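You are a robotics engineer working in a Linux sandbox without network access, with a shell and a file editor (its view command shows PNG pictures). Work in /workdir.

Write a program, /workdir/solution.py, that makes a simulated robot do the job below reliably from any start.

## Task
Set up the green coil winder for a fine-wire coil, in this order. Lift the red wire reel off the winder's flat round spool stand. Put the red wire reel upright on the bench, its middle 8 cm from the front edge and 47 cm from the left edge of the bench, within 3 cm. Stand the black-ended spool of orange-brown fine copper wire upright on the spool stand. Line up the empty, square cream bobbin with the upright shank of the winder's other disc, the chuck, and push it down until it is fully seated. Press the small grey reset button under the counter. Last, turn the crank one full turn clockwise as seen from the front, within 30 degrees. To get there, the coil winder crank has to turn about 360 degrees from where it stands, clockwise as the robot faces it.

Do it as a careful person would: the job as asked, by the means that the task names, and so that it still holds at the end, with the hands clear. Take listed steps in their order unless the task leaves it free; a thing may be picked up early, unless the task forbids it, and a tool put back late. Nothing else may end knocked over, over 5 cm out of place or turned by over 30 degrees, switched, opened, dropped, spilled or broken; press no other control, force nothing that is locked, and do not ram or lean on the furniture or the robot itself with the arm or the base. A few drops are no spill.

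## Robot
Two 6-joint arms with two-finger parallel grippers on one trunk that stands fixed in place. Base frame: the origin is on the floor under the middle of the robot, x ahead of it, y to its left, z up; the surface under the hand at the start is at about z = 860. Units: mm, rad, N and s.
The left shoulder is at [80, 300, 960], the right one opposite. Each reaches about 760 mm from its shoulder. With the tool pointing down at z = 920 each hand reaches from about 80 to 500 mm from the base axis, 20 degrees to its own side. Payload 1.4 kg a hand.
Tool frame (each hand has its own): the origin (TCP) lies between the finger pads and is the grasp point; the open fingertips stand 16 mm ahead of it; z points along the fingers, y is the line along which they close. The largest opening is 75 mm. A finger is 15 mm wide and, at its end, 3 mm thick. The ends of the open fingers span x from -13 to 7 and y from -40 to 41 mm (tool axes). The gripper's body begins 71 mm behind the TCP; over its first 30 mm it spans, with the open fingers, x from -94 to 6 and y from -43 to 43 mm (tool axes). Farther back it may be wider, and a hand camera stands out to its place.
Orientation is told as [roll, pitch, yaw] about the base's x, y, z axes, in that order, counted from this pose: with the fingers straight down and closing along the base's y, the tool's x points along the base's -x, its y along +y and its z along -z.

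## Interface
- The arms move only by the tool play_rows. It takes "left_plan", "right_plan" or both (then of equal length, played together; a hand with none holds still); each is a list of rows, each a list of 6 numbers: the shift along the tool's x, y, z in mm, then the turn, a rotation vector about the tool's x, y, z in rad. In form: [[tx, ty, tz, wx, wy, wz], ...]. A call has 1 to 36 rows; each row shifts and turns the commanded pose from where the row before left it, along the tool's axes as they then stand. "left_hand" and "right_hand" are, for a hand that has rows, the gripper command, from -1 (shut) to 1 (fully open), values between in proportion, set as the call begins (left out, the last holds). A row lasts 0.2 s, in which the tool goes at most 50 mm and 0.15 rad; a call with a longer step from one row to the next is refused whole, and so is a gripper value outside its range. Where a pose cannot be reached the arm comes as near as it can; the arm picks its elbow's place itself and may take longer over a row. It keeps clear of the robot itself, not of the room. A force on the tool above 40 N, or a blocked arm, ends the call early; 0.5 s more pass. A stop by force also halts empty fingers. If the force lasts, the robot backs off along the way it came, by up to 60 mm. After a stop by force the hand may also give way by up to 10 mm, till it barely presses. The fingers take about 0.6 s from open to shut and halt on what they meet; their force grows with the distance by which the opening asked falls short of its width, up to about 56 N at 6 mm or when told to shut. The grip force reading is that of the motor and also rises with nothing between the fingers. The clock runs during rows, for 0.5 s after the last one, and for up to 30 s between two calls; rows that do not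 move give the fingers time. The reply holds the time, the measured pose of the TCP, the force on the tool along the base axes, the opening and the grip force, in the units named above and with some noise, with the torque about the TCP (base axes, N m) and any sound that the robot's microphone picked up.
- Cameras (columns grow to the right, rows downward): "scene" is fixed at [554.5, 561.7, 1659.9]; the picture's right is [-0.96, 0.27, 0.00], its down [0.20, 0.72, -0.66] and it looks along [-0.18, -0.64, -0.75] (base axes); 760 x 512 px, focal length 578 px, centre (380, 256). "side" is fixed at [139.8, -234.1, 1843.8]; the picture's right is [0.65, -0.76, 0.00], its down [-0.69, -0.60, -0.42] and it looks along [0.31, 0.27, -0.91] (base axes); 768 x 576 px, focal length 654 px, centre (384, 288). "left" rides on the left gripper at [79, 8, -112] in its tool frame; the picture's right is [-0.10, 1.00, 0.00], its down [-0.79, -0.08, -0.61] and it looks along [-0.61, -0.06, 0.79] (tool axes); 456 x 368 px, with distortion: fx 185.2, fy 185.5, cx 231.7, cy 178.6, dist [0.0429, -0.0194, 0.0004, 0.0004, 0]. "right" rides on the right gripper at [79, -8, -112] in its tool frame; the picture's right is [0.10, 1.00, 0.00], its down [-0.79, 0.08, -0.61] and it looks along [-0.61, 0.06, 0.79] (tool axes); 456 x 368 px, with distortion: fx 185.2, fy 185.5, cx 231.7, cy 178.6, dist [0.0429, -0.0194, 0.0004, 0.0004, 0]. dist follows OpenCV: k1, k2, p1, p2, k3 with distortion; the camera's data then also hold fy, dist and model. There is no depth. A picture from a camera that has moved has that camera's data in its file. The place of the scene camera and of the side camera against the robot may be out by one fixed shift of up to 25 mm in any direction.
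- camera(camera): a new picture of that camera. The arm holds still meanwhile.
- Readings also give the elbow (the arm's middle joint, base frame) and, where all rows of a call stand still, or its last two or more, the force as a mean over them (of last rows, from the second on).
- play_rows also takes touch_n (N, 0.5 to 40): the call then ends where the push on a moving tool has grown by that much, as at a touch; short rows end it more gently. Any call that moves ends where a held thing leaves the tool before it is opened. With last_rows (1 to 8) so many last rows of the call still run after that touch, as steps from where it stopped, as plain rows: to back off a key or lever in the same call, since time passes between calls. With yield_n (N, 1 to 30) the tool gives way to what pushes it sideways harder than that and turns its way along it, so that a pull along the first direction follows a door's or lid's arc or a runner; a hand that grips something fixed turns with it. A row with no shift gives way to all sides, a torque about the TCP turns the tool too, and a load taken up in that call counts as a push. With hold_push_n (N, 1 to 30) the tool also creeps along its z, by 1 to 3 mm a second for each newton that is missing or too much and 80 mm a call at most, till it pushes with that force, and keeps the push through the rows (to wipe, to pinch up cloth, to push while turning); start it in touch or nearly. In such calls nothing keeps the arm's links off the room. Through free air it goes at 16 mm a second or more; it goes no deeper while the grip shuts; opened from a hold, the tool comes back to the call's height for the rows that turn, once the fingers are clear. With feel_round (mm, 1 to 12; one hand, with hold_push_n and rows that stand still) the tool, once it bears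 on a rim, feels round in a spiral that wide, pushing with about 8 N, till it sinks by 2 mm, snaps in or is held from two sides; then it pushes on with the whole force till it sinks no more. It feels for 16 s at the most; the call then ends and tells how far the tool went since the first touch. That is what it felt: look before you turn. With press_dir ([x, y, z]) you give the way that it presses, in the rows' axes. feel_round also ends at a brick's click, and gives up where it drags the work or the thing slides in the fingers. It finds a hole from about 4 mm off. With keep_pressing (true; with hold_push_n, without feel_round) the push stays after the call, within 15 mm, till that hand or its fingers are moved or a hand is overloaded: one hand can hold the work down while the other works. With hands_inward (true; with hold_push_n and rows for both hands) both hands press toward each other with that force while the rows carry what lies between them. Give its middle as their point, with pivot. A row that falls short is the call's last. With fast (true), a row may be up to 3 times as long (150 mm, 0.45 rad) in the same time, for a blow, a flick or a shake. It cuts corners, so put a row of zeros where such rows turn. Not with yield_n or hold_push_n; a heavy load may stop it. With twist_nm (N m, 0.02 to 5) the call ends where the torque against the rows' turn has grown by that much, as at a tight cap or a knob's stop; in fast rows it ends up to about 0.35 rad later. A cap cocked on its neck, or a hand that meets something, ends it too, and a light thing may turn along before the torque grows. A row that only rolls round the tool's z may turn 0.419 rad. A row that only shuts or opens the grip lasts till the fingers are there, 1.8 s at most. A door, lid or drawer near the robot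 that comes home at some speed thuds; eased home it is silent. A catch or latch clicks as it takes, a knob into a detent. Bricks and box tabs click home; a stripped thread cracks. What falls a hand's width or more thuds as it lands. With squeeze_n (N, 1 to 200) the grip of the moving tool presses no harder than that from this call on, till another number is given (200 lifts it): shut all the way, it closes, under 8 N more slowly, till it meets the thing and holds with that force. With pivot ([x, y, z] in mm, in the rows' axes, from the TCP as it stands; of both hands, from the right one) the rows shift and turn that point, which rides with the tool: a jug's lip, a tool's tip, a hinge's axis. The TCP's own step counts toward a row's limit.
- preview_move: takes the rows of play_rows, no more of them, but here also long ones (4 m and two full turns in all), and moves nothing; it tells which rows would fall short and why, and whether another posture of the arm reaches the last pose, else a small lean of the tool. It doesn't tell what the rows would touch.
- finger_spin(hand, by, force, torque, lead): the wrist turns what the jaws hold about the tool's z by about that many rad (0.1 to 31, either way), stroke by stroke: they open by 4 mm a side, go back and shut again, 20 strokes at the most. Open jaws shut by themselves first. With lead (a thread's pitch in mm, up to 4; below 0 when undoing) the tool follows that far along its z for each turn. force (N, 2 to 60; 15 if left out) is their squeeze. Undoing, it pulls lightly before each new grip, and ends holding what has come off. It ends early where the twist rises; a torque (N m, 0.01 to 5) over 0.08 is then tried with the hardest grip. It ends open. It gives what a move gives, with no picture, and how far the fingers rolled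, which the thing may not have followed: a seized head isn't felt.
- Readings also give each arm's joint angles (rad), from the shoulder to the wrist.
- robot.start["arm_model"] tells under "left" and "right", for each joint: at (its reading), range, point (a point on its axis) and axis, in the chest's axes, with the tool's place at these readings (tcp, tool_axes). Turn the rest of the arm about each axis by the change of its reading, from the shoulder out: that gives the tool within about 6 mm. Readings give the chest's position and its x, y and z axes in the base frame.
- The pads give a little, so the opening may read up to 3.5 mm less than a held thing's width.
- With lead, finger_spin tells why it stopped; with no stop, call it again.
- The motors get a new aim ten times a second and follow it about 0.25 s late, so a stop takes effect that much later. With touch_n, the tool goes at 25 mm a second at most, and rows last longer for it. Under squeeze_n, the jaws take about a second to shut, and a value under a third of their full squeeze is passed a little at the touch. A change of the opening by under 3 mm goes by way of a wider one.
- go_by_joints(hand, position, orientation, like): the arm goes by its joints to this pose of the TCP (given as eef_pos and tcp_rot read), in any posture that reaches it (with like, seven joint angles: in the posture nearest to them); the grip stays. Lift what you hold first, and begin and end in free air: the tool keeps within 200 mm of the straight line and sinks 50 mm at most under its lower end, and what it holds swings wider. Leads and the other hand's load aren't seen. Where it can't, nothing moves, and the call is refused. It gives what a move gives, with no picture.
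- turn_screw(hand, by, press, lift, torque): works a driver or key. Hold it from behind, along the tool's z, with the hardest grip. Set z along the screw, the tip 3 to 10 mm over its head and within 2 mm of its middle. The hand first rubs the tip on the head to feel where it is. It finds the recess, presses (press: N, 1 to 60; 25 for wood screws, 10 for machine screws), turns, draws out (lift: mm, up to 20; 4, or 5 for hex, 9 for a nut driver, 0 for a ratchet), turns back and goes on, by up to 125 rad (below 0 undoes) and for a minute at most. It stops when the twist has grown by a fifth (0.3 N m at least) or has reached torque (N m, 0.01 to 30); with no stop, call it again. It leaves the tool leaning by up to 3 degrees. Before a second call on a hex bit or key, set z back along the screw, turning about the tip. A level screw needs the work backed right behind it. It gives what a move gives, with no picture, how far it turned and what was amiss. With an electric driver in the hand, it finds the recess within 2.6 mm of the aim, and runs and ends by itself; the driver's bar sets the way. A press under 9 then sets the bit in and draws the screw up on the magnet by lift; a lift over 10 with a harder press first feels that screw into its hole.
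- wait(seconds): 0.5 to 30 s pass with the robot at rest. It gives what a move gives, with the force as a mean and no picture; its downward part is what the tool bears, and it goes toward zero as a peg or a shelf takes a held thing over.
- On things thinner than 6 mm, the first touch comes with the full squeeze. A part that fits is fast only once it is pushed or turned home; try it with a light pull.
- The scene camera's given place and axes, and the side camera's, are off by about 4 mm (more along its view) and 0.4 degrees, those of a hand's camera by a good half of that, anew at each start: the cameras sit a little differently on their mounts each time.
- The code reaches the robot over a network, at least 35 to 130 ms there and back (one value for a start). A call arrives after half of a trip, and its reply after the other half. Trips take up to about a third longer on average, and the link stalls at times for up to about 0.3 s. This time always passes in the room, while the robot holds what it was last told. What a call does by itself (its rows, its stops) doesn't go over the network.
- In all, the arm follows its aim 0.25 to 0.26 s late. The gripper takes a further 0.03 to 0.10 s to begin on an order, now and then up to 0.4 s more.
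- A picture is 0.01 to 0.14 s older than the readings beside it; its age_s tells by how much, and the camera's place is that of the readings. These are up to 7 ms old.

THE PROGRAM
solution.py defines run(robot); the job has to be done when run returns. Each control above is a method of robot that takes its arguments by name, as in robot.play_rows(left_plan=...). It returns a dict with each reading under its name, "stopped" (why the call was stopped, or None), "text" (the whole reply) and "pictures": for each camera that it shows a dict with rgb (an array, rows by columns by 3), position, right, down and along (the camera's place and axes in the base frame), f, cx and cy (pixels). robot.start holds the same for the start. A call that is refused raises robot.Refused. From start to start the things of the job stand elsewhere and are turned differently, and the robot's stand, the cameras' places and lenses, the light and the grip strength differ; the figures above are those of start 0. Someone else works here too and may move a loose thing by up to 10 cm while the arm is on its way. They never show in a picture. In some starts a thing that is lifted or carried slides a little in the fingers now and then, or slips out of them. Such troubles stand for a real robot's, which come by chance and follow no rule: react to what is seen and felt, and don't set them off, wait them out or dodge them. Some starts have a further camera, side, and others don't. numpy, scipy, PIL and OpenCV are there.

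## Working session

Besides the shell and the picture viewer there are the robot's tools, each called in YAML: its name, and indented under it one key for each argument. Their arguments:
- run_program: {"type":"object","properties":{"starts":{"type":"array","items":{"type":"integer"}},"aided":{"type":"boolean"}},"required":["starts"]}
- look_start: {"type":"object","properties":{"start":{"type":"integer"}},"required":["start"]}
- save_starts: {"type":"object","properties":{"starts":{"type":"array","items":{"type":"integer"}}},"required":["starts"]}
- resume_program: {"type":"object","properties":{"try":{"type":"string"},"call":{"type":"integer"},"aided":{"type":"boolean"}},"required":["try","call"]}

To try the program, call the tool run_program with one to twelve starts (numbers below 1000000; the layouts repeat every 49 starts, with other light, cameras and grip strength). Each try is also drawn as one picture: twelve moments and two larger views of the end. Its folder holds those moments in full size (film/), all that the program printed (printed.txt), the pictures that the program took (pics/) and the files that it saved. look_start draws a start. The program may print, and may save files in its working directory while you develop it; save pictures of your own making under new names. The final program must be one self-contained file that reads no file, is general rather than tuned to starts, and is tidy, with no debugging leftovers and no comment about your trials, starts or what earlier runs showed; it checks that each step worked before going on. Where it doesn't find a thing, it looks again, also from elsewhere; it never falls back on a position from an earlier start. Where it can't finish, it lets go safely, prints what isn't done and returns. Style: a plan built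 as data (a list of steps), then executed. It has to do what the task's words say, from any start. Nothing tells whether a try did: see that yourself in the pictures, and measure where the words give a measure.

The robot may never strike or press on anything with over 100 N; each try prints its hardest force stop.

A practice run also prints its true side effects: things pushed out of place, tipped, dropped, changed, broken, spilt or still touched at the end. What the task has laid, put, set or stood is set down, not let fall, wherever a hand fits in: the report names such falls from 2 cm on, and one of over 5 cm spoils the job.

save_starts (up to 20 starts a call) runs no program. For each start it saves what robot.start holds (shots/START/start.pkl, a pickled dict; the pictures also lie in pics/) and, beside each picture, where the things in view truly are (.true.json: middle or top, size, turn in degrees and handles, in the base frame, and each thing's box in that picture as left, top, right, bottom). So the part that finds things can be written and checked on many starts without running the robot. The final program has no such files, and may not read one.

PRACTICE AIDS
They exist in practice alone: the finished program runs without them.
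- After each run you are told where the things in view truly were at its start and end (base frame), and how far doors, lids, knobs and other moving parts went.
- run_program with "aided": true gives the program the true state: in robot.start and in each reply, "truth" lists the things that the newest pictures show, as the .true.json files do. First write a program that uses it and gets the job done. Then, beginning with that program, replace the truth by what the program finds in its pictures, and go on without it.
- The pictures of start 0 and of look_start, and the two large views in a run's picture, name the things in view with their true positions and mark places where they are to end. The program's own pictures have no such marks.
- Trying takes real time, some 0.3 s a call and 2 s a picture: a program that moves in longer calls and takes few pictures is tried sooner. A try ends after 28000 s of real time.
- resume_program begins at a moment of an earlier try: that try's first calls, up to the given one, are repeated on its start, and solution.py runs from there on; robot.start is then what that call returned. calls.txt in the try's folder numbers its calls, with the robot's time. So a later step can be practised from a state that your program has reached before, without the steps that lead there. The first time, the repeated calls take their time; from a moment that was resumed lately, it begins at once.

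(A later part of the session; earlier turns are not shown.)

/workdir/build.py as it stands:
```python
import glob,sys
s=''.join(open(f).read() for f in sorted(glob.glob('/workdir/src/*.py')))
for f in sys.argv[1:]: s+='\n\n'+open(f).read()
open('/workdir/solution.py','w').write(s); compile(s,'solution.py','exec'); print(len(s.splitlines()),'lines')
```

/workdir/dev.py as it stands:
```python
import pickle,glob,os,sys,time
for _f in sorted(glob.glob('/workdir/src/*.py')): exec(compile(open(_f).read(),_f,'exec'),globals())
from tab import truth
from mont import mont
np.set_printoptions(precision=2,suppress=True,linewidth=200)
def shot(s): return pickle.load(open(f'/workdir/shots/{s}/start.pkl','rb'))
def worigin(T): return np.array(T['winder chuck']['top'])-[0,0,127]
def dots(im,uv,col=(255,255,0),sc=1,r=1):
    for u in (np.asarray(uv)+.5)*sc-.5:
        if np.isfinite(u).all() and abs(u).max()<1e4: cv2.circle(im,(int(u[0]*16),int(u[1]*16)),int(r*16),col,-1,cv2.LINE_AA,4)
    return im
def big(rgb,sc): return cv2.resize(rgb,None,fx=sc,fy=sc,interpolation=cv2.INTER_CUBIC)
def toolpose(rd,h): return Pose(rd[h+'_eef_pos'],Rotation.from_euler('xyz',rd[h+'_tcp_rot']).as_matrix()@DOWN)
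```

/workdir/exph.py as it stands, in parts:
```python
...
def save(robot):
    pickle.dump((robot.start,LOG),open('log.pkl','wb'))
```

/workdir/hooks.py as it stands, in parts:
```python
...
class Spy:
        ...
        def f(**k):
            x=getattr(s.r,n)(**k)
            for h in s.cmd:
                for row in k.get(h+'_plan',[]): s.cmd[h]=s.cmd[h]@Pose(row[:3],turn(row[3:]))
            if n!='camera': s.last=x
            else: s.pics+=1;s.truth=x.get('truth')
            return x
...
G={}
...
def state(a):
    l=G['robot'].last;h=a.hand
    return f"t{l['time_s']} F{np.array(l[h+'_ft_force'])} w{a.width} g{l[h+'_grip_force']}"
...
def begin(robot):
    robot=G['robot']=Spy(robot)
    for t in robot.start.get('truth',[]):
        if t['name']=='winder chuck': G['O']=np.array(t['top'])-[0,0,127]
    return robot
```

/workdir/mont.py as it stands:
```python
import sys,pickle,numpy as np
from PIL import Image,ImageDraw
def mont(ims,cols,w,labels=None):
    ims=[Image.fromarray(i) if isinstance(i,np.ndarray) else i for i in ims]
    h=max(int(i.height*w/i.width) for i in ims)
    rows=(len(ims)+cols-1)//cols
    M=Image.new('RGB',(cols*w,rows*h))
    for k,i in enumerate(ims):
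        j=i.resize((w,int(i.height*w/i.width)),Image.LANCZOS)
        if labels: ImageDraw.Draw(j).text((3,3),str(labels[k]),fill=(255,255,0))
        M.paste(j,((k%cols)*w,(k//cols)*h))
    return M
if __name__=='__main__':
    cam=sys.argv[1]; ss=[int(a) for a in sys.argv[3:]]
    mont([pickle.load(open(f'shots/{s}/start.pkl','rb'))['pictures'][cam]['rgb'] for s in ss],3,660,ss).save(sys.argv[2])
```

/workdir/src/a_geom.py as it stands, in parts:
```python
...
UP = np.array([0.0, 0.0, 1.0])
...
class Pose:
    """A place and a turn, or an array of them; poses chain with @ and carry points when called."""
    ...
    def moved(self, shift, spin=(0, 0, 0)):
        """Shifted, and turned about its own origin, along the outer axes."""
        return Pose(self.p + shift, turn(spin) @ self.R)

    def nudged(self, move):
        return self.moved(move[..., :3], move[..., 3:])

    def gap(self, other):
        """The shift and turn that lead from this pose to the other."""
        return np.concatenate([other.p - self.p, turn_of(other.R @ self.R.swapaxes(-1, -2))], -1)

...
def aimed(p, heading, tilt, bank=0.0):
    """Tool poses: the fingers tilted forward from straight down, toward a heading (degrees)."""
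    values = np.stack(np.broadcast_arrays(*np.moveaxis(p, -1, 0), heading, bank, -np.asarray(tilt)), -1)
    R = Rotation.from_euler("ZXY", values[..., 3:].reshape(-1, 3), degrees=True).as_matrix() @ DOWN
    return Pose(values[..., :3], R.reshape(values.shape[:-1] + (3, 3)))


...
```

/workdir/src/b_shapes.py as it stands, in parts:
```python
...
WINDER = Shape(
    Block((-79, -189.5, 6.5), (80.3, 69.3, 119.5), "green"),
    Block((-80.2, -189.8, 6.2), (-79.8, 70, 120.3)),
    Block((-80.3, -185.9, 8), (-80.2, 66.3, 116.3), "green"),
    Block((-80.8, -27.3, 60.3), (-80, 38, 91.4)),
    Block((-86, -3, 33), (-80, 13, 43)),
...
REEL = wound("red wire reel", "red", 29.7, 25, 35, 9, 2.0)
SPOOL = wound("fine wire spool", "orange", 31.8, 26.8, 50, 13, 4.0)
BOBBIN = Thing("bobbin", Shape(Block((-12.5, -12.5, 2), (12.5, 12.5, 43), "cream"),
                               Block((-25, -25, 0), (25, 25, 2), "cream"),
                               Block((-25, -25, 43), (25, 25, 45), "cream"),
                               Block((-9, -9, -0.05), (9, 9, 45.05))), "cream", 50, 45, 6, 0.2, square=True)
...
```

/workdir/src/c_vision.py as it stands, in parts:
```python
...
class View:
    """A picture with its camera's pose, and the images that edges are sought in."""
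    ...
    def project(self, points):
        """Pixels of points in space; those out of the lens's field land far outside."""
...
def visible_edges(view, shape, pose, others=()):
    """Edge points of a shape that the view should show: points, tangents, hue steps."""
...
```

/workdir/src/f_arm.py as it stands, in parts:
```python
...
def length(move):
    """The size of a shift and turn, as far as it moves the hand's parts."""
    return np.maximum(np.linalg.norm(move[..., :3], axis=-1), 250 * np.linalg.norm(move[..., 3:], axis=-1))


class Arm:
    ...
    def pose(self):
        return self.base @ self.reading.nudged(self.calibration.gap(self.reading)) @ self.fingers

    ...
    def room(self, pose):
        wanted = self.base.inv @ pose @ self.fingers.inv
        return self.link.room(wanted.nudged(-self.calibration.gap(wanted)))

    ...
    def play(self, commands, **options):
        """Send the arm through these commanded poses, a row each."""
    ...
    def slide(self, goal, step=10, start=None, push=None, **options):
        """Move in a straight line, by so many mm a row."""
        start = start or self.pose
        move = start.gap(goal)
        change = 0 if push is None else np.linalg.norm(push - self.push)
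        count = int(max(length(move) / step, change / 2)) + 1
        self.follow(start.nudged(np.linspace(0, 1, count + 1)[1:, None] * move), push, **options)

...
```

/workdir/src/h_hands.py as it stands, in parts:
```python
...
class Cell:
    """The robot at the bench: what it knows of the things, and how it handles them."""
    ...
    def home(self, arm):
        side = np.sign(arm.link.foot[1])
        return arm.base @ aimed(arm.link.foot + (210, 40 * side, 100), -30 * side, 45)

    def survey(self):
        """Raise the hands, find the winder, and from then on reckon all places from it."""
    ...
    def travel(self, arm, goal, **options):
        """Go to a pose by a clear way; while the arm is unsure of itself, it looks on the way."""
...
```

```bash
cd /workdir && cut -c1-210 runs/011_start0/log.txt | grep -v find | tail -n +14
```

```text
  r go 6 to [-126.4 -120.    23.3   -0.    65.     0. ] miss [-1.3 -0.7 -2.3] [-0.3  0.2  0.2] t50.3 F[-3.1 -1.4  0.6] w44.8 g0.1 
  r look#8 aligned True fix [-1.1  0.3 -0.5] [-0.3  1.5 -0. ] doubt 1.3
  r open_to 0 t53.2 F[-3.4 -2.5  1.5] w19.2 g33.4
  r go 9 to [-126.4  -83.4   38.4   -0.    65.    45. ] miss [ 0.5  0.6 -0.6] [-0.4  0.2 -0.5] t55.8 F[2.3 2.1 2.2] w19.2 g33.6 
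  r look#9 aligned True fix [ 0.7 -0.1 -0.3] [ 0.1 -0.8  0.1] doubt 1.2
45 crank=43.9
  r open_to 40 t57.6 F[0.9 0.8 2.6] w40.1 g0.0
  r go 13 to [-126.4  -85.8   38.4    0.    65.   -45. ] miss [ 0.7  0.5 -0.4] [-0.   0.2 -0.2] t61.0 F[-2.3 -3.7  1.6] w40.1 g0.0 
  r look#11 aligned True fix [ 2.3 -0.7  2. ] [0.5 0.1 0.4] doubt 1.4
  r open_to 0 t63.6 F[ 0.4 -1.4  1.4] w19.2 g33.8
  r go 18 to [-126.4  -83.4  109.2   -0.    65.    45. ] miss [ 4.4 -1.7  3.9] [ 0.3 -1.  -1.2] t68.0 F[3.3 2.9 0.3] w19.2 g33.9 
  r look#12 aligned True fix [ 0.  -0.1 -1.9] [ 0.3 -0.  -0.1] doubt 1.1
135 crank=133.9
  r open_to 40 t69.9 F[ 2.5  1.8 -2.4] w40.2 g0.0
  r go 13 to [-126.4  -85.8  109.2    0.    65.   -45. ] miss [-0.4  0.6 -0.4] [0.2 0.3 0.3] t73.3 F[-1.2 -3.3  0.1] w40.2 g0.1 
  r look#14 aligned True fix [ 0.7  0.3 -0.6] [-0.3 -0.3  0.4] doubt 1.2
  r open_to 0 t76.1 F[-2.1 -2.7  0. ] w19.2 g33.4
  r go 18 to [-126.4 -154.2  109.2   -0.    65.    45. ] miss [ 1.1 -1.7  3.1] [-0.1 -0.4 -0.7] t80.5 F[-0.5  0.6  2.1] w19.2 g33.8 
  r look#15 aligned True fix [-1.2  0.2 -0.8] [ 0.4  0.1 -0.1] doubt 1.3
225 crank=224.1
  r open_to 40 t82.4 F[-0.4  0.1  2.6] w40.0 g0.1
  r go 13 to [-126.4 -156.6  109.2    0.    65.   -45. ] miss [-0.5  0.8 -0.2] [ 0.1 -0.1  0.2] t85.8 F[-2.4 -1.6  1.6] w40.0 g0.0 
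  r look#17 aligned True fix [-0.2  0.2 -0.3] [-0.4  0.1 -0.2] doubt 1.4
  r open_to 0 t88.5 F[-2.2 -2.4 -0.4] w19.1 g33.4
  r go 18 to [-126.4 -154.2   38.4   -0.    65.    45. ] miss [-0. -0.  1.] [ 0.3  0.  -0.7] t92.9 F[0.1 0.7 3.7] w19.1 g33.6 
  r look#18 aligned True fix [-1.2 -0.1 -0.4] [ 0.2 -0.1  0. ] doubt 1.3
315 crank=315.1
  r open_to 40 t94.7 F[0.8 0.9 2.3] w40.4 g0.0
  r go 13 to [-126.4 -156.6   38.4    0.    65.   -45. ] miss [-1.   0.1 -0.7] [-0.   0.2  0.2] t98.1 F[-2.  -3.3  1.6] w40.4 g0.2 
  r look#20 aligned True fix [-0.9 -0.3 -0.4] [-0.   0.   0.1] doubt 1.7
  r open_to 0 t100.2 F[-1.7 -3.7  0.9] w19.3 g37.4
  r go 9 to [-126.4 -120.    23.3   -0.    65.     0. ] miss [ 0.2 -1.6 -0.2] [-0.9 -0.2 -0.7] t102.8 F[-0.2  1.  -0.4] w19.3 g37.5 
  r look#21 aligned True fix [-0.9  0.9 -2.1] [-0.2 -0.1  0.3] doubt 1.2
360 crank=359.3
  r open_to 40 t104.7 F[ 0.9  1.5 -0.7] w40.3 g0.0
  r go 7 to [-180.6 -118.9   61.2   -0.1   65.    -0.4] miss [-0.3  0.7 -0.4] [ 0.1 -0.1  0.3] t106.9 F[ 2.9  1.9 -1. ] w40.3 g0.1 
  r look#23 aligned True fix [-0.3 -0.8  0.1] [ 0.1 -0.3 -0.1] doubt 1.4
crank=359.3
```

```bash
cd /workdir && ls runs/011_start0/pics | grep -v json | tr '\n' ' '; python - <<'E'
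import glob
from PIL import Image
from mont import mont
fs=sorted(glob.glob('runs/011_start0/pics/*scene.png'))
mont([Image.open(f).convert('RGB').crop((170,150,450,360)) for f in fs],4,400,[f.split('/')[-1] for f in fs]).save('v/a.png')
E
ls runs/011_start0/pics/*.true.json | head -3; grep -n "reel" runs/009_start0/log.txt | cut -c1-220 | head
```

```text
000_left.png 000_right.png 000_scene.png 000_side.png 006_scene.png 007_side.png 008_left.png 009_right.png 013_right.png 016_right.png 018_right.png 020_right.png 024_right.png 025_scene.png 028_right.png 032_right.png 033_scene.png 036_right.png 040_right.png 041_scene.png 044_right.png 048_right.png 049_scene.png 052_right.png 056_right.png 057_scene.png 060_right.png 061_scene.png 7:find red wire reel [ -11.2 -139.   123.8] yaw -0.0 lean 0.4
10:LEG red wire reel right Hold(tilt=np.float64(55.0), short=np.float64(0.0), high=np.float64(0.0)) take 45 leave 8 cost 0.7 to [-130. -250.    0.]
16:    track red wire reel sup 0.57 n 103 mid [  10.3 -139.8  145.6] yaw -0.0 lean 3.6 moved [20.9 -1.7  4.3] TRUE mid [  19. -134.  141.] yaw 54.0 tilt 0
20:    track red wire reel sup 0.75 n 191 mid [  20.1 -133.5  141.6] yaw -0.0 lean 0.7 moved [10.6  7.3 -3.9] TRUE mid [  19. -134.  141.] yaw 54.0 tilt 0
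29:    track red wire reel sup 0.68 n 139 mid [  13.3 -133.3  178.8] yaw -0.2 lean 0.3 moved [-1.7 -0.1  1.5] TRUE mid [  13. -135.  178.] yaw 55.0 tilt 1
34:    track red wire reel sup 0.70 n 151 mid [-138.2 -249.9   45.8] yaw -37.0 lean 0.6 moved [-1.3  0.3  0.3] TRUE mid [-135. -249.   44.] yaw 18.0 tilt 1
38:    track red wire reel sup 0.68 n 144 mid [-129.3 -251.2   45.1] yaw -37.8 lean 0.6 moved [-0.1 -0.   0.1] TRUE mid [-127. -250.   43.] yaw 17.0 tilt 0
43:    track red wire reel sup 0.76 n 155 mid [-126.  -252.2   19. ] yaw -38.1 lean 1.3 moved [ 1.1 -0.6  0.1] TRUE mid [-124. -251.   18.] yaw 16.0 tilt 0
48:    track red wire reel sup 0.69 n 144 mid [-125.2 -252.1   18.6] yaw -38.2 lean 0.2 moved [-0.6  0.5 -1.1] TRUE mid [-124. -251.   17.] yaw 16.0 tilt 0ls: cannot access 'runs/011_start0/pics/*.true.json': No such file or directory
```

View /workdir/v/a.png

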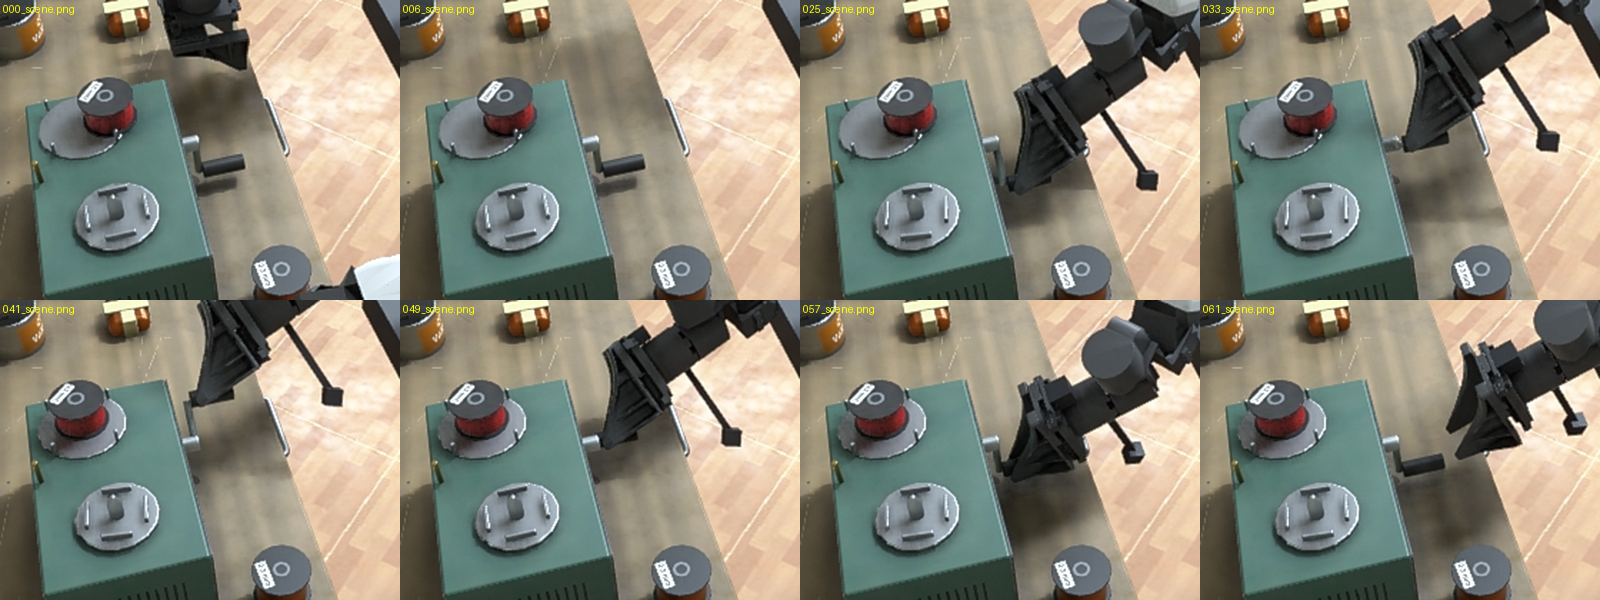

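```bash
cd /workdir
grep -n "track bobbin" runs/009_start0/log.txt | cut -c1-200; cat > t14.py <<'E'
from dev import *
TH={t.name:t for t in (REEL,SPOOL,BOBBIN)}
def load(path):
    out=[]
    for rgb,free,p,R,focal,centre,lens,name,pp,pR,a,places,*more in pickle.load(open(path,'rb')):
        v=View(dict(rgb=rgb,right=R[:,0],down=R[:,1],along=R[:,2],position=p,f=focal[0],fy=focal[1],cx=centre[0]+.5,cy=centre[1]+.5,dist=lens));v.free=free.astype(np.float32)
        out.append((v,TH[name],Pose(pp,pR),a,[(TH[n].shape,Pose(q,Q)) for n,q,Q in places if n!=name],*more))
    return out
def crop(v,th,pose,sc=4,draw=True,half=62,img=None):
    c=v.project(pose(UP*th.height/2));im=big((v.rgb if img is None else img).astype(np.uint8),sc)
    if draw: dots(im,v.project(visible_edges(v,th.shape,pose,[(WINDER,Pose())])[0]),(255,0,0),sc,1.2)
    x,y=np.clip(c,half,[456-half,368-half]).astype(int);return im[(y-half)*sc:(y+half)*sc,(x-half)*sc:(x+half)*sc][::-1,::-1]
if __name__=='__main__':
    V=[x for x in load('runs/009_start0/views.pkl') if x[1] is BOBBIN]
    ims=[crop(v,th,pl,draw=False) for v,th,pl,*_ in V]
    mont(ims,4,440).save('v/a.png')
E
python t14.py
```

```text
99:    track bobbin sup 0.80 n 167 mid [ -4.5 183.5  23.5] yaw 85.0 lean 1.3 moved [-1.6  0.3  0.3] TRUE mid [ -4. 181.  22.] yaw -95.0 tilt 0
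103:    track bobbin sup 0.65 n 166 mid [ -3.7 186.3  23.6] yaw 85.9 lean 0.8 moved [0.5 3.1 0.2] TRUE mid [ -4. 181.  22.] yaw -95.0 tilt 0
110:    track bobbin sup 0.63 n 138 mid [ -4.9 185.2  53.7] yaw 85.1 lean 1.6 moved [-0.  -1.2  0.4] TRUE mid [ -3. 181.  53.] yaw -95.0 tilt 0
115:    track bobbin sup 0.50 n 153 mid [  3.3   0.3 189.2] yaw 92.4 lean 4.5 moved [ 4.5  1.6 -5.8] TRUE mid [  1.  -1. 193.] yaw -90.0 tilt 1
120:    track bobbin sup 0.45 n 100 mid [ -1.9  -2.6 195. ] yaw 87.3 lean 4.3 moved [-3.3 -1.   5.5] TRUE mid [ -3.  -3. 194.] yaw -93.0 tilt 6
125:    track bobbin sup 0.49 n 133 mid [  1.6   3.3 186.2] yaw 92.6 lean 4.8 moved [ 4.2  1.3 -5.1] TRUE mid [ -1.   2. 190.] yaw -90.0 tilt 1
133:    track bobbin sup 0.38 n 75 mid [  1.5  -2.  161. ] yaw 82.8 lean 3.6 moved [-0.1 -1.9  6. ] TRUE mid [  0.  -1. 159.] yaw -92.0 tilt 5
138:    track bobbin sup 0.53 n 132 mid [ -8.3   0.5 151.8] yaw 88.6 lean 2.1 moved [-11.2   2.8  -9. ] TRUE mid [ -1.   0. 149.] yaw -91.0 tilt 0
```

View /workdir/v/a.png

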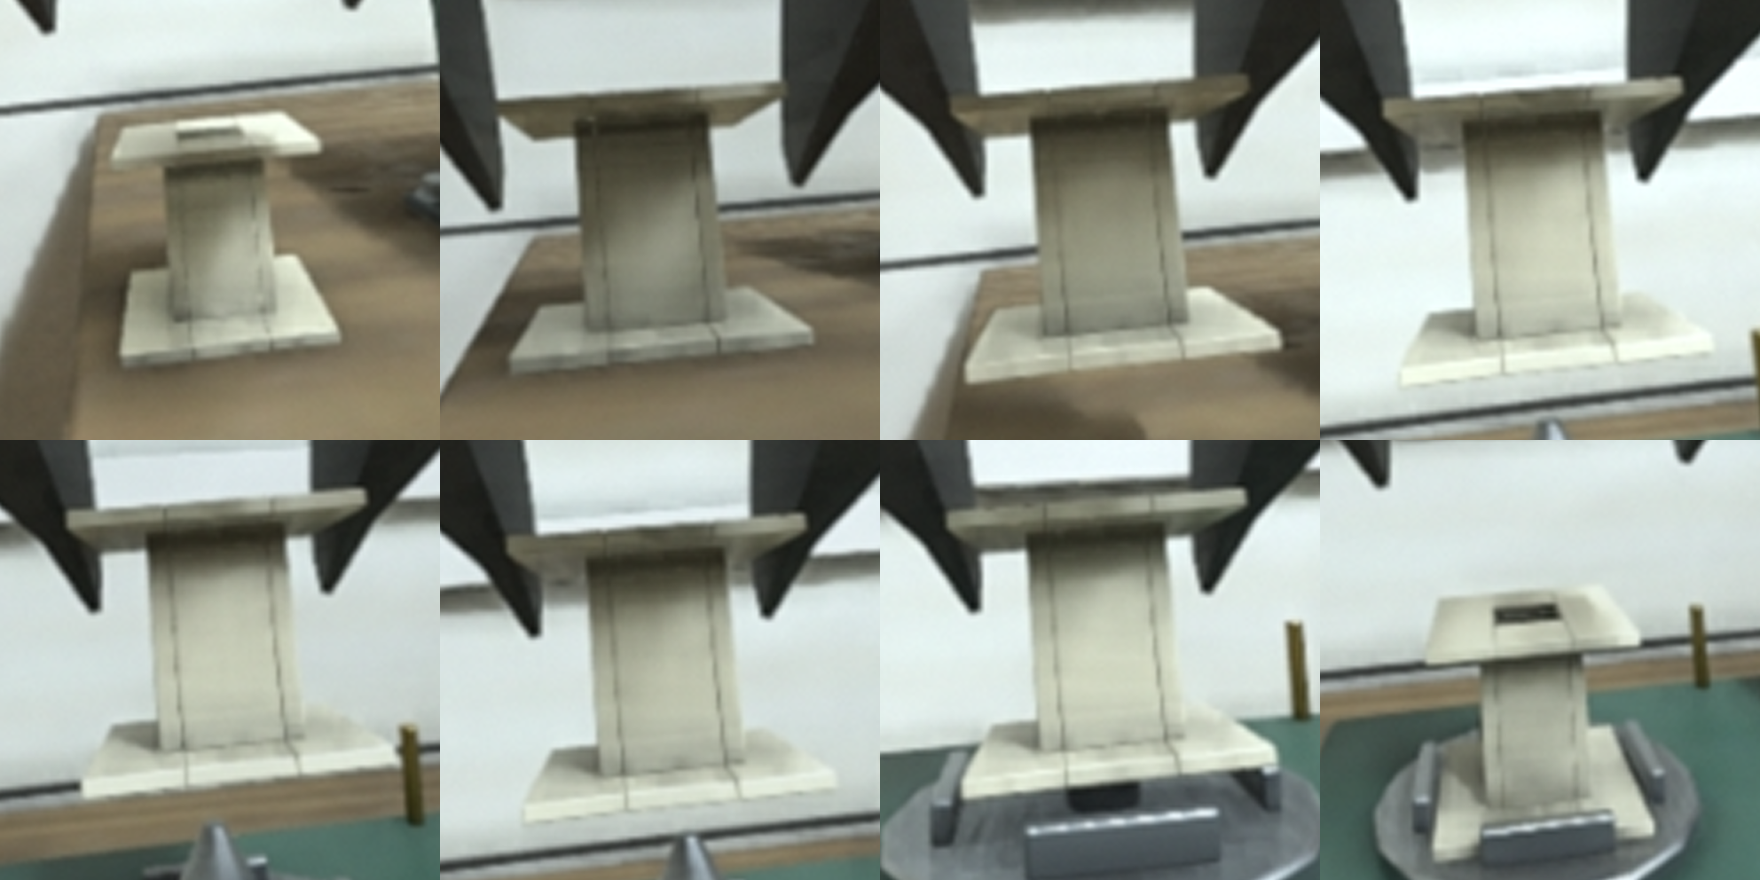

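```bash
cd /workdir && sed -n '104,137p' runs/009_start0/log.txt | cut -c1-170 | sed 's/ t[0-9.]* F/ F/; s/aligned True//'
```

```text
  l go 1 to [ -3.8 186.1  40.1  -5.2  60.    0. ] miss [ 0.8 -0.6  0.4] [-0.1 -0.1  0.1] F[-3.9  0.3  1.5] w64.9 g0.1 
  l open_to 0 F[-3.1 -0.2  0.9] w49.3 g33.6
  l go 1 to [ -1.  185.5  42.5  -5.3  60.6   0.2] miss [ 0.7 -0.1  0.6] [-0.  -0.2 -0. ] F[-3.2 -0.4  0.8] w49.3 g33.5 
  l go 6 to [ -1.  185.5  74.5  -5.3  60.6   0.2] miss [-0.2 -0.1 -3.8] [ 0.2  0.3 -0.1] F[ 1.8 -0.2 -1.8] w49.3 g33.5 
  l go 1 to [ -1.  185.5  74.5  -5.3  60.6   0.2] miss [ 0.7 -0.4 -0.4] [ 0.1  0.1 -0.1] F[-1.   0.1 -3.4] w49.3 g33.5 
  l look#25  fix [-1.1 -0.1 -2. ] [ 0.   0.3 -0.1] doubt 1.8
    track bobbin sup 0.63 n 138 mid [ -4.9 185.2  53.7] yaw 85.1 lean 1.6 moved [-0.  -1.2  0.4] TRUE mid [ -3. 181.  53.] yaw -95.0 tilt 0
  l go 9 to [  2.2  79.5 205.3   7.1  58.6   0.3] miss [-0.1 -3.5  7. ] [-0.1 -0.7 -0.4] F[-5.8  3.7 -3.5] w49.3 g34.1 
  l look#26  fix [-2.2 -3.2  2.7] [-0.1 -0.3 -0.2] doubt 1.3
  l go 6 to [  4.    0.1 209.8  -0.7  58.5   0.4] miss [ 1.4 -2.   3.2] [-0.2 -0.5 -0.1] F[1.9 0.5 1.7] w49.3 g33.4 
  l look#27  fix [-1.2  1.   0.4] [0.3 0.  0.2] doubt 1.0
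    track bobbin sup 0.50 n 153 mid [  3.3   0.3 189.2] yaw 92.4 lean 4.5 moved [ 4.5  1.6 -5.8] TRUE mid [  1.  -1. 193.] yaw -90.0 tilt 1
  l go 3 to [  2.7  -0.9 211.6  -3.   54.5  -0.5] miss [-0.6  0.4  3.3] [-0.1 -0.4  0.1] F[-0.2  0.2 -0.1] w49.3 g33.6 
  l go 1 to [  2.7  -0.9 211.6  -3.   54.5  -0.5] miss [-0.4  0.3 -3. ] [0.4 0.4 0. ] F[-7.3  2.9 -4.6] w49.3 g32.8 
  l go 1 to [  2.7  -0.9 211.6  -3.   54.5  -0.5] miss [1.5 0.5 2.5] [-0.5 -0.2 -0.2] F[-3.3  0.7 -2.6] w49.3 g32.8 
  l look#28  fix [-1.9 -2.2 -0.4] [ 0.1 -0.  -0.1] doubt 1.0
    track bobbin sup 0.45 n 100 mid [ -1.9  -2.6 195. ] yaw 87.3 lean 4.3 moved [-3.3 -1.   5.5] TRUE mid [ -3.  -3. 194.] yaw -93.0 tilt 6
  l go 3 to [  2.8  -0.2 206.4  -0.6  58.9   0.3] miss [-0.7 -0.  -8.8] [ 0.5  1.2 -0.4] F[ 7.1 -3.5  3. ] w49.3 g33.1 
  l go 1 to [  2.8  -0.2 206.4  -0.6  58.9   0.3] miss [1.3 0.  3.5] [-0.4 -0.9  0.2] F[ 1.9 -1.  -1. ] w49.3 g33.5 
  l go 1 to [  2.8  -0.2 206.4  -0.6  58.9   0.3] miss [-0.9  0.9  3. ] [ 0.1 -0.3  0.2] F[-2.1  1.9 -1.7] w49.3 g33.5 
  l look#29  fix [0.  1.4 0.9] [0.1 0.  0.2] doubt 1.0
    track bobbin sup 0.49 n 133 mid [  1.6   3.3 186.2] yaw 92.6 lean 4.8 moved [ 4.2  1.3 -5.1] TRUE mid [ -1.   2. 190.] yaw -90.0 tilt 1
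  l go 3 to [  2.2  -0.8 211.5  -2.7  54.5  -0.6] miss [ 0.8 -0.9 -1. ] [ 0.3  0.4 -0.2] F[-4.1  1.7 -3.1] w49.3 g33.2 
  l go 1 to [  2.2  -0.8 211.5  -2.7  54.5  -0.6] miss [ 0.3  0.7 -9.9] [ 0.5  1.  -0. ] F[ 4.6 -4.8  0.8] w49.3 g33.4 
  l go 1 to [  2.2  -0.8 211.5  -2.7  54.5  -0.6] miss [-1.2 -1.1  9.6] [-0.8 -1.2  0.2] F[ 6.3 -3.3  2.6] w49.3 g33.0 
  l go 8 to [  2.2  -0.8 181.5  -2.7  54.5  -0.6] miss [ 0.3  0.8 11.4] [-0.7 -1.5  0.2] F[-2.1  0.7 -2.8] w49.3 g33.5 
  l go 4 to [  2.2  -0.8 172.5  -2.7  54.5  -0.6] miss [2.1 0.6 7.4] [-0.5 -1.7  0.3] F[ 5.5 -3.8  2.3] w49.3 g33.5 
  l go 1 to [  2.2  -0.8 172.5  -2.7  54.5  -0.6] miss [ 2.1 -0.1  6.1] [-0.4 -1.3  0.1] F[-3.4  2.4 -1.2] w49.3 g33.6 
  l look#30  fix [-0.   0.1  0.6] [-0.1  0.1  0.2] doubt 0.9
    track bobbin sup 0.38 n 75 mid [  1.5  -2.  161. ] yaw 82.8 lean 3.6 moved [-0.1 -1.9  6. ] TRUE mid [  0.  -1. 159.] yaw -92.0 tilt 5
  l go 1 to [  4.3  -0.9 179.2  -2.5  55.7  -1. ] miss [ 0.8 -0.1 -0.3] [-0.1 -0.1  0. ] F[ 3.2 -2.   1.7] w49.3 g33.7 
  l open_to 65 F[1.5 0.1 0.4] w65.3 g0.2
  l go 9 to [-44.7   1.3 227.6  -2.3  55.8  -1.1] miss [ 0.1 -2.8 -0.9] [-0.1 -0.1 -0.2] F[ 9.8 -5.3  5.3] w65.3 g0.0 
  l look#31  fix [-0.8  0.6 -0.6] [0.1 0.  0.1] doubt 1.1
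```

```bash
cd /workdir && cat > e7.py <<'E'
def run(robot):
    c=Cell(begin(robot));D=[]
    c.room.front,c.room.left=-210,220
    dice=np.random.default_rng(1)
    for arm in c.arms:
        s=np.sign(arm.link.foot[1])
        arm.slide(arm.pose.moved(UP*150),20)
        for k,P in enumerate((aimed(np.array([590,s*100,1090.]),0,58),aimed(np.array([440,s*260,1000.]),0,45))):
            arm.slide(P,20);base=arm.command
            for n in range(24):
                goal=base.nudged(np.r_[dice.normal(size=3)*7,np.radians(dice.normal(size=3)*1.5)])
                m=arm.command.gap(goal);rate=(2,8)[n>=14];cnt=int(length(m)/rate)+2
                t=np.linspace(0,1,cnt+1)[1:];t=t*t*(3-2*t) if rate==2 else t
                arm.play(list(arm.command.nudged(t[:,None]*m))+[goal])
                l=G['robot'].last;q,J,tau=arm.link.state(arm.reading)
                D.append((arm.hand,k,rate,arm.link.state(arm.command)[0],q,J,J.T@np.r_[l[arm.hand+'_ft_force'],np.array(l[arm.hand+'_moment'])*1000]/1000,tau))
        arm.slide(c.home(arm),20)
    pickle.dump(D,open('D.pkl','wb'))
E
python build.py hooks.py e7.py
```

```text
1185 lines
```

run_program:
  starts: [0,5]

```text
start 0: the program ran to its end; ended at 246 s after 104 calls; force stops 0; side effects: spool tipped; spool was dragged, not carried; picture: runs/012_start0/film.png
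truly, at the start (base frame, mm): insulated wire reel middle [579.0, -107.0, 1001.0], turned 52.0 degrees; fine copper wire spool middle [438.0, 88.0, 885.0], turned 95.0 degrees; winder spool stand top [610.0, -105.0, 984.0], turned -90.0 degrees; coil bobbin middle [586.0, 211.0, 882.0], turned -95.0 degrees; winder chuck top [590.0, 30.0, 987.0], turned -90.0 degrees; coil winder reset button middle [507.0, 35.0, 898.0], slid to -0.0 (shut 0.0, open 3.0); coil winder crank middle [475.0, -90.0, 899.0], turned to -0.0 degrees (shut 0.0, open 360.0); new field coil middle [532.0, -420.0, 876.0], turned -90.0 degrees; winding bench left drawer middle [584.0, -250.0, 743.0], slid to 0.0 (shut 0.0, open 386.0); varnish tin middle [692.0, -420.0, 890.0], turned -90.0 degrees; varnish brush middle [632.0, -530.0, 867.0], turned -170.0 degrees; coil winder spindle middle [590.0, 30.0, 986.0], turned to 0.0 degrees (shut 0.0, open 360.0)
truly, at the end (base frame, mm): insulated wire reel middle [567.0, -343.0, 877.0], turned -126.0 degrees; fine copper wire spool middle [438.0, 88.0, 885.0], turned 95.0 degrees; winder spool stand top [610.0, -105.0, 984.0], turned -90.0 degrees; coil bobbin middle [586.0, 211.0, 882.0], turned -95.0 degrees; winder chuck top [590.0, 30.0, 987.0], turned -90.0 degrees; coil winder reset button middle [507.0, 35.0, 898.0], slid to -0.0 (shut 0.0, open 3.0); coil winder crank middle [475.0, -90.0, 899.0], turned to 0.1 degrees (shut 0.0, open 360.0); new field coil middle [532.0, -420.0, 876.0], turned -90.0 degrees; winding bench left drawer middle [584.0, -250.0, 743.0], slid to 0.0 (shut 0.0, open 386.0); varnish brush middle [632.0, -530.0, 867.0], turned -170.0 degrees; coil winder spindle middle [590.0, 30.0, 986.0], turned to 0.5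 degrees (shut 0.0, open 360.0)
truly, parts that move: coil winder reset button slides from 0 (shut) to 3 (open) mm: -0 at the start, -0 to -0 on the way, -0 at the end; coil winder crank turns from 0 (shut) to 360 (open) degrees: -0 at the start, -0 to 0.1 on the way, 0.1 at the end; winding bench left drawer slides from 0 (shut) to 386 (open) mm: 0 at the start, 0 to 0 on the way, 0 at the end; coil winder spindle turns from 0 (shut) to 360 (open) degrees: 0 at the start, 0 to 0.5 on the way, 0.5 at the end

start 5: the program ran to its end; ended at 250 s after 104 calls; force stops 0; side effects: none; picture: runs/012_start5/film.png
truly, at the start (base frame, mm): insulated wire reel middle [613.0, -11.0, 1001.0], turned -76.0 degrees; fine copper wire spool middle [455.0, 145.0, 885.0], turned -89.0 degrees; winder spool stand top [610.0, -5.0, 984.0], turned -90.0 degrees; coil bobbin middle [517.0, 298.0, 882.0], turned 158.0 degrees; winder chuck top [590.0, 130.0, 987.0], turned -90.0 degrees; coil winder reset button middle [507.0, 135.0, 898.0], slid to -0.0 (shut 0.0, open 3.0); coil winder crank middle [475.0, 10.0, 899.0], turned to -0.0 degrees (shut 0.0, open 360.0); new field coil middle [442.0, -320.0, 876.0], turned -90.0 degrees; varnish brush middle [542.0, -430.0, 867.0], turned -170.0 degrees; coil winder spindle middle [590.0, 130.0, 986.0], turned to 0.0 degrees (shut 0.0, open 360.0); varnish tin middle [602.0, -320.0, 890.0], turned -90.0 degrees; winding bench left drawer middle [584.0, -150.0, 743.0], slid to 0.0 (shut 0.0, open 386.0)
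truly, at the end (base frame, mm): insulated wire reel middle [613.0, -11.0, 1001.0], turned -76.0 degrees; fine copper wire spool middle [455.0, 145.0, 885.0], turned -89.0 degrees; winder spool stand top [610.0, -5.0, 984.0], turned -90.0 degrees; coil bobbin middle [517.0, 298.0, 882.0], turned 158.0 degrees; winder chuck top [590.0, 130.0, 987.0], turned -90.0 degrees; coil winder reset button middle [507.0, 135.0, 898.0], slid to -0.0 (shut 0.0, open 3.0); coil winder crank middle [475.0, 10.0, 899.0], turned to -0.0 degrees (shut 0.0, open 360.0); new field coil middle [442.0, -320.0, 876.0], turned -90.0 degrees; varnish brush middle [542.0, -430.0, 867.0], turned -170.0 degrees; coil winder spindle middle [590.0, 130.0, 986.0], turned to 0.0 degrees (shut 0.0, open 360.0); varnish tin middle [602.0, -320.0, 890.0], turned -90.0 degrees
truly, parts that move: coil winder reset button slides from 0 (shut) to 3 (open) mm: -0 at the start, -0 to -0 on the way, -0 at the end; coil winder crank turns from 0 (shut) to 360 (open) degrees: -0 at the start, -0 to -0 on the way, -0 at the end; coil winder spindle turns from 0 (shut) to 360 (open) degrees: 0 at the start, 0 to 0 on the way, 0 at the end; winding bench left drawer slides from 0 (shut) to 386 (open) mm: 0 at the start, 0 to 0 on the way, 0 at the end
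```

```bash
cd /workdir
cat > t15.py <<'E'
from dev import *
for s in (0,5):
  D=pickle.load(open(f'runs/012_start{s}/D.pkl','rb'))
  for h in('left','right'):
    for k in (0,1):
        R=[d for d in D if d[0]==h and d[1]==k];c=np.degrees([d[3] for d in R]);q=np.degrees([d[4] for d in R]);rate=np.array([d[2] for d in R])
        out=[];E=[]
        for j in range(6):
            best=None
            for dl in np.arange(0,1,.02):
                pred=np.zeros(len(c))
                for off in [np.mean(c[:,j]-q[:,j])]:
                    for it in range(3):
                        pred[1:]=np.clip(q[:-1,j],c[1:,j]-off-dl,c[1:,j]-off+dl);e=(q[:,j]-pred)[1:];off-=e[:13].mean()
                    r=np.sqrt((e[:13]**2).mean())
                    if best is None or r<best[0]: best=(r,dl,off,e)
            out.append(f'd{best[1]:.2f} o{best[2]:5.2f} e{best[0]:.2f}/{np.sqrt((best[3][13:]**2).mean()):.2f}');E.append(best[3])
        X=np.einsum('nij,jn->ni',np.array([d[5] for d in R[1:]]),np.radians(E))[:,:3]
        print(s,h[0],k,' | '.join(out),np.sqrt((X[:13]**2).mean(0)).round(1),np.sqrt((X[13:]**2).mean(0)).round(1))
        if s==5 and h=='left' and k==0: print(np.c_[np.diff(c,axis=0)[:,1:4],(c-q)[1:,1:4],np.array([d[6] for d in R])[1:,1:4]])
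E
python t15.py
```

```text
0 l 0 d0.18 o 0.05 e0.05/0.11 | d0.98 o 2.09 e0.54/0.46 | d0.98 o-10.39 e0.90/1.05 | d0.84 o 8.30 e0.44/0.48 | d0.28 o-0.09 e0.12/0.25 | d0.32 o-0.03 e0.18/0.14 [1.5 0.9 1.6] [1.9 1.2 4.7]
0 l 1 d0.16 o-0.18 e0.13/0.16 | d0.62 o-1.09 e0.19/0.20 | d0.62 o-6.09 e0.24/0.34 | d0.42 o 7.10 e0.20/0.25 | d0.38 o 0.17 e0.22/0.25 | d0.34 o-0.16 e0.11/0.22 [0.6 0.5 1. ] [1.2 0.8 1.6]
0 r 0 d0.18 o 0.00 e0.10/0.08 | d0.98 o 2.14 e0.50/0.46 | d0.98 o-9.52 e1.08/0.72 | d0.90 o 7.51 e0.55/0.51 | d0.50 o-0.03 e0.16/0.23 | d0.28 o 0.04 e0.15/0.10 [2.  1.4 3.5] [1.6 1.  2.3]
0 r 1 d0.20 o 0.08 e0.10/0.17 | d0.54 o-0.50 e0.29/0.38 | d0.56 o-5.72 e0.33/0.43 | d0.46 o 6.15 e0.25/0.27 | d0.42 o 0.04 e0.13/0.16 | d0.26 o 0.17 e0.14/0.28 [1.1 0.6 1.4] [1.6 1.  0.7]
5 l 0 d0.20 o 0.05 e0.09/0.10 | d0.98 o 2.15 e0.51/0.53 | d0.98 o-9.90 e0.96/1.02 | d0.88 o 7.85 e0.54/0.54 | d0.30 o-0.09 e0.31/0.20 | d0.30 o-0.00 e0.13/0.18 [1.3 1.  1.9] [1.8 1.4 3.9]
[[ -2.07   4.    -2.63   1.2   -9.12   7.01  -0.51  -1.77  -1.47]
 [ -0.42   2.07  -1.74   1.25  -8.94   7.07  -0.17  -0.78  -0.64]
 [  2.77  -6.63   6.1    3.68 -11.81   9.32   0.91   1.85   1.4 ]
 [ -4.39   8.3   -5.45   0.78  -8.37   6.62  -0.3   -1.48  -1.24]
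 [ 11.63 -19.01   8.36   4.61 -13.58  10.03   0.97   1.88   1.49]
 [-10.2   18.   -11.49   0.93  -8.74   7.02  -0.32  -1.63  -1.35]
 [  2.07  -4.19   3.96   2.63  -9.8    8.01   0.66   1.68   1.32]
 [  0.47  -2.05   2.01   2.94 -10.39   8.3    0.21   0.85   0.71]
 [  0.03   1.03  -3.48   2.88  -9.85   7.08   0.34   1.02   0.86]
 [ -2.32   5.28  -1.29   0.9   -8.73   7.31  -1.08  -2.12  -1.54]
 [  1.95  -3.16   3.14   2.62  -9.77   7.94   0.93   2.     1.5 ]
 [ -3.67   4.31  -3.22   0.61  -8.11   6.55  -0.25  -1.44  -1.22]
 [  0.52  -0.19  -2.24   1.38  -8.99   7.1    0.64   0.46   0.2 ]
 [  4.08  -6.46   5.89   2.88 -10.43   8.31   0.54   1.75   1.44]
 [  0.33  -1.85   1.4    3.09 -11.19   8.68  -0.32   0.05   0.19]
 [ -3.41   9.06  -6.73   0.35  -7.82   6.55  -0.1   -1.28  -1.11]
 [ -0.74  -2.7    2.04   0.9   -9.64   7.77   1.18   0.93   0.36]
 [  5.56  -6.6    2.94   2.86 -10.61   8.5    1.22   2.13   1.51]
 [ -4.77   8.49  -4.88   0.75  -8.43   6.72  -0.46  -0.66  -0.4 ]
 [  9.18 -15.78  11.54   4.04 -12.76   9.79   1.29   2.2    1.66]
 [-11.59  18.94 -11.57   0.36  -7.77   6.49  -0.51  -1.04  -0.71]
 [  1.24  -2.79   0.87   1.69  -9.21   7.67   1.49   1.83   1.08]
 [  3.71  -4.86   2.81   2.6   -9.78   8.14   0.13   1.32   1.16]]
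5 l 1 d0.26 o-0.15 e0.12/0.13 | d0.60 o-0.91 e0.17/0.21 | d0.60 o-5.92 e0.25/0.32 | d0.50 o 6.91 e0.20/0.36 | d0.52 o 0.13 e0.23/0.20 | d0.44 o-0.12 e0.17/0.18 [0.8 0.7 0.5] [1.1 1.  1.4]
5 r 0 d0.18 o-0.07 e0.06/0.08 | d0.92 o 0.59 e0.18/0.20 | d0.74 o-2.12 e0.44/0.55 | d0.56 o 1.56 e0.34/0.48 | d0.40 o 0.12 e0.18/0.25 | d0.38 o 0.12 e0.19/0.14 [0.9 0.6 1.6] [0.8 0.5 1.7]
5 r 1 d0.18 o-0.10 e0.12/0.08 | d0.46 o 0.28 e0.14/0.13 | d0.54 o-1.27 e0.17/0.29 | d0.58 o 0.95 e0.24/0.33 | d0.50 o 0.19 e0.20/0.35 | d0.38 o 0.13 e0.21/0.11 [0.4 0.8 0.9] [0.9 0.9 1. ]
```

```bash
cd /workdir && cut -c1-150 runs/012_start5/log.txt | head -8; head -c 1500 runs/012_start5/calls.txt; grep -rn "out of reach" --include=*.txt runs | head -5 | cut -c1-400
```

```text
  l go 8 to [ 397.6  300.7 1036.    -0.     0.3   -0.4] miss [ -1.4   0.6 -25.5] [ 0.  -0.2  0.1] t2.1 F[-5.9 -0.1 -2.6] w74.9 g0.0 
  l go 15 to [ 590.  100. 1090.   -0.   58.    0.] miss [ -1.6   0.1 -25.6] [-0.2 -0.3 -0.1] t6.0 F[-3.9  2.9 -1.7] w74.9 g0.0 
  l go 12 to [ 440.  260. 1000.   -0.   45.    0.] miss [ -0.8   1.  -28.2] [ 0.2 -0.3 -0. ] t62.1 F[ 3.3 -1.1  0.8] w74.9 g0.1 
  l go 11 to [ 269.8  339.8 1060.1  -30.    45.     0. ] miss [ -0.3   0.6 -29.4] [-0.1 -0.  -0. ] t123.4 F[-0.1 -2.5 -2.5] w74.9 g0.3 
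  r go 8 to [ 303.3 -300.5 1034.4    0.6   -0.6   -0.4] miss [-1.  -0.8 -5.3] [-0.   0.  -0.1] t125.6 F[-5.8  0.9 -5. ] w75.0 g0.1 
  r go 18 to [ 590. -100. 1090.   -0.   58.    0.] miss [-1.6  0.7 -3.2] [-0.1  0.2 -0.1] t130.1 F[-5.3 -2.8 -2.6] w75.0 g0.1 
  r go 13 to [ 440. -260. 1000.   -0.   45.    0.] miss [ 0.2  0.5 -1.8] [-0.1 -0.4 -0.2] t189.5 F[4.3 1.5 0.8] w75.0 g0.1 
  r go 11 to [ 269.8 -340.2 1060.1   30.    45.     0. ] miss [-1.2 -1.3 -6. ] [ 0.1  0.3 -0.4] t249.9 F[ 0.5  2.  -0.7] w75.0 g0.0 
1 2.1 s play_rows
2 6.0 s play_rows
3 8.2 s play_rows
4 10.4 s play_rows
5 12.5 s play_rows
6 14.9 s play_rows
7 17.8 s play_rows
8 22.4 s play_rows
9 25.4 s play_rows
10 27.5 s play_rows
11 29.9 s play_rows
12 32.5 s play_rows
13 35.4 s play_rows
14 37.6 s play_rows
15 40.2 s play_rows
16 42.4 s play_rows
17 44.1 s play_rows
18 45.7 s play_rows
19 47.3 s play_rows
20 49.0 s play_rows
21 50.6 s play_rows
22 52.0 s play_rows
23 53.9 s play_rows
24 55.7 s play_rows
25 57.3 s play_rows
26 58.9 s play_rows
27 62.1 s play_rows
28 64.2 s play_rows
29 67.4 s play_rows
30 70.2 s play_rows
31 73.5 s play_rows
32 75.9 s play_rows
33 78.4 s play_rows
34 82.6 s play_rows
35 86.2 s play_rows
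36 89.9 s play_rows
37 93.7 s play_rows
38 97.3 s play_rows
39 100.2 s play_rows
40 102.6 s play_rows
41 104.4 s play_rows
42 106.0 s play_rows
43 107.7 s play_rows
44 109.3 s play_rows
45 111.0 s play_rows
46 112.6 s play_rows
47 114.0 s play_rows
48 115.7 s play_rows
49 117.3 s play_rows
50 118.9 s play_rows
51 120.3 s play_rows
52 123.4 s play_rows
53 125.6 s play_rows
54 130.1 s play_rows
55 132.3 s play_rows
56 134.7 s play_rows
57 137.3 s play_rows
58 140.0 s play_rows
59 142.8 s play_rows
60 145.7 s play_rows
61 148.9 s play_rows
62 151.5 s play_rows
63 155.0 s play_rows
64 158.6 s play_rows
65 161.4 s play_rows
66 164.1 s play_rows
67 166.7 s play_rows
68 170.1 s play_rows
69 172.0 s play_rows
70 173.6 s play_rows
71 175.0 s play_rows
72 176.5 s play_rows
73 177.9 s play_rows
74 179.5 s play_rruns/004_start0/printed.txt:13:left hand out of reach, approached as far as the arm can: row 6 (row 6: joint 4 at its end (1 is at the shoulder); short by 5.0 mm and 0.0 rad)
runs/004_start0/printed.txt:25:dict_keys(['stopped', 'text', 'time_s', 'left_eef_pos', 'left_tcp_rot', 'left_ft_force', 'left_moment', 'left_width', 'left_grip_force', 'left_joint angles', 'left_elbow', 'left hand out of reach, approached as far as the arm can', 'right_eef_pos', 'right_tcp_rot', 'right_ft_force', 'right_moment', 'right_width', 'right_grip_force', 'right_joint angles', 'right_elbow
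```

```bash
cd /workdir
cat > e7.py <<'E'
def run(robot):
    c=Cell(begin(robot));D=[]
    c.survey()
    dice=np.random.default_rng(1)
    for arm in c.arms:
        s=np.sign(arm.link.foot[1])
        for k,P in enumerate((aimed(np.array([0,-60+s*60,260.]),0,65),aimed(np.array([-110,-40+s*150,160.]),0,50),aimed(np.array([-230,-40+s*150,110.]),0,45))):
            try: c.travel(arm,P)
            except Trouble as e: print(k,e);continue
            base=arm.command
            for n in range(20):
                goal=base.nudged(np.r_[dice.normal(size=3)*7,np.radians(dice.normal(size=3)*1.5)])
                m=arm.command.gap(goal);rate=4;cnt=int(length(m)/rate)+2
                t=np.linspace(0,1,cnt+1)[1:]
                arm.play(list(arm.command.nudged(t[:,None]*m))+[goal])
                l=G['robot'].last;q,J,tau=arm.link.state(arm.reading)
                if any('reach' in x for x in l): print('reach',k);break
                D.append((arm.hand,k,rate,arm.link.state(arm.command)[0],q,J,J.T@np.r_[l[arm.hand+'_ft_force'],np.array(l[arm.hand+'_moment'])*1000]/1000,tau))
    pickle.dump(D,open('D.pkl','wb'))
E
python build.py hooks.py e7.py
cat > t15.py <<'E'
from dev import *
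for f in sorted(glob.glob(sys.argv[1]+'*/D.pkl')):
  D=pickle.load(open(f,'rb'))
  for h in('left','right'):
    for k in (0,1,2):
        R=[d for d in D if d[0]==h and d[1]==k]
        if len(R)<15: continue
        c=np.degrees([d[3] for d in R]);q=np.degrees([d[4] for d in R])
        out=[];E=[]
        for j in range(6):
            best=None
            for dl in np.arange(0,1.5,.02):
                pred=np.zeros(len(c));off=np.mean(c[:,j]-q[:,j])
                for it in range(3):
                    pred[1:]=np.clip(q[:-1,j],c[1:,j]-off-dl,c[1:,j]-off+dl);e=(q[:,j]-pred)[1:];off-=e.mean()
                r=np.sqrt((e**2).mean())
                if best is None or r<best[0]: best=(r,dl,off,e)
            out.append(f'd{best[1]:.2f} o{best[2]:4.1f} e{best[0]:.2f} T{abs(R[0][7][j]):.0f} f{np.abs([d[6][j] for d in R]).mean():.1f}');E.append(best[3])
        X=np.einsum('nij,jn->ni',np.array([d[5] for d in R[1:]]),np.radians(E))[:,:3]
        print(f[14:16],h[0],k,'|'.join(out),np.sqrt((X**2).mean(0)).round(1))
E
```

```text
1186 lines
```

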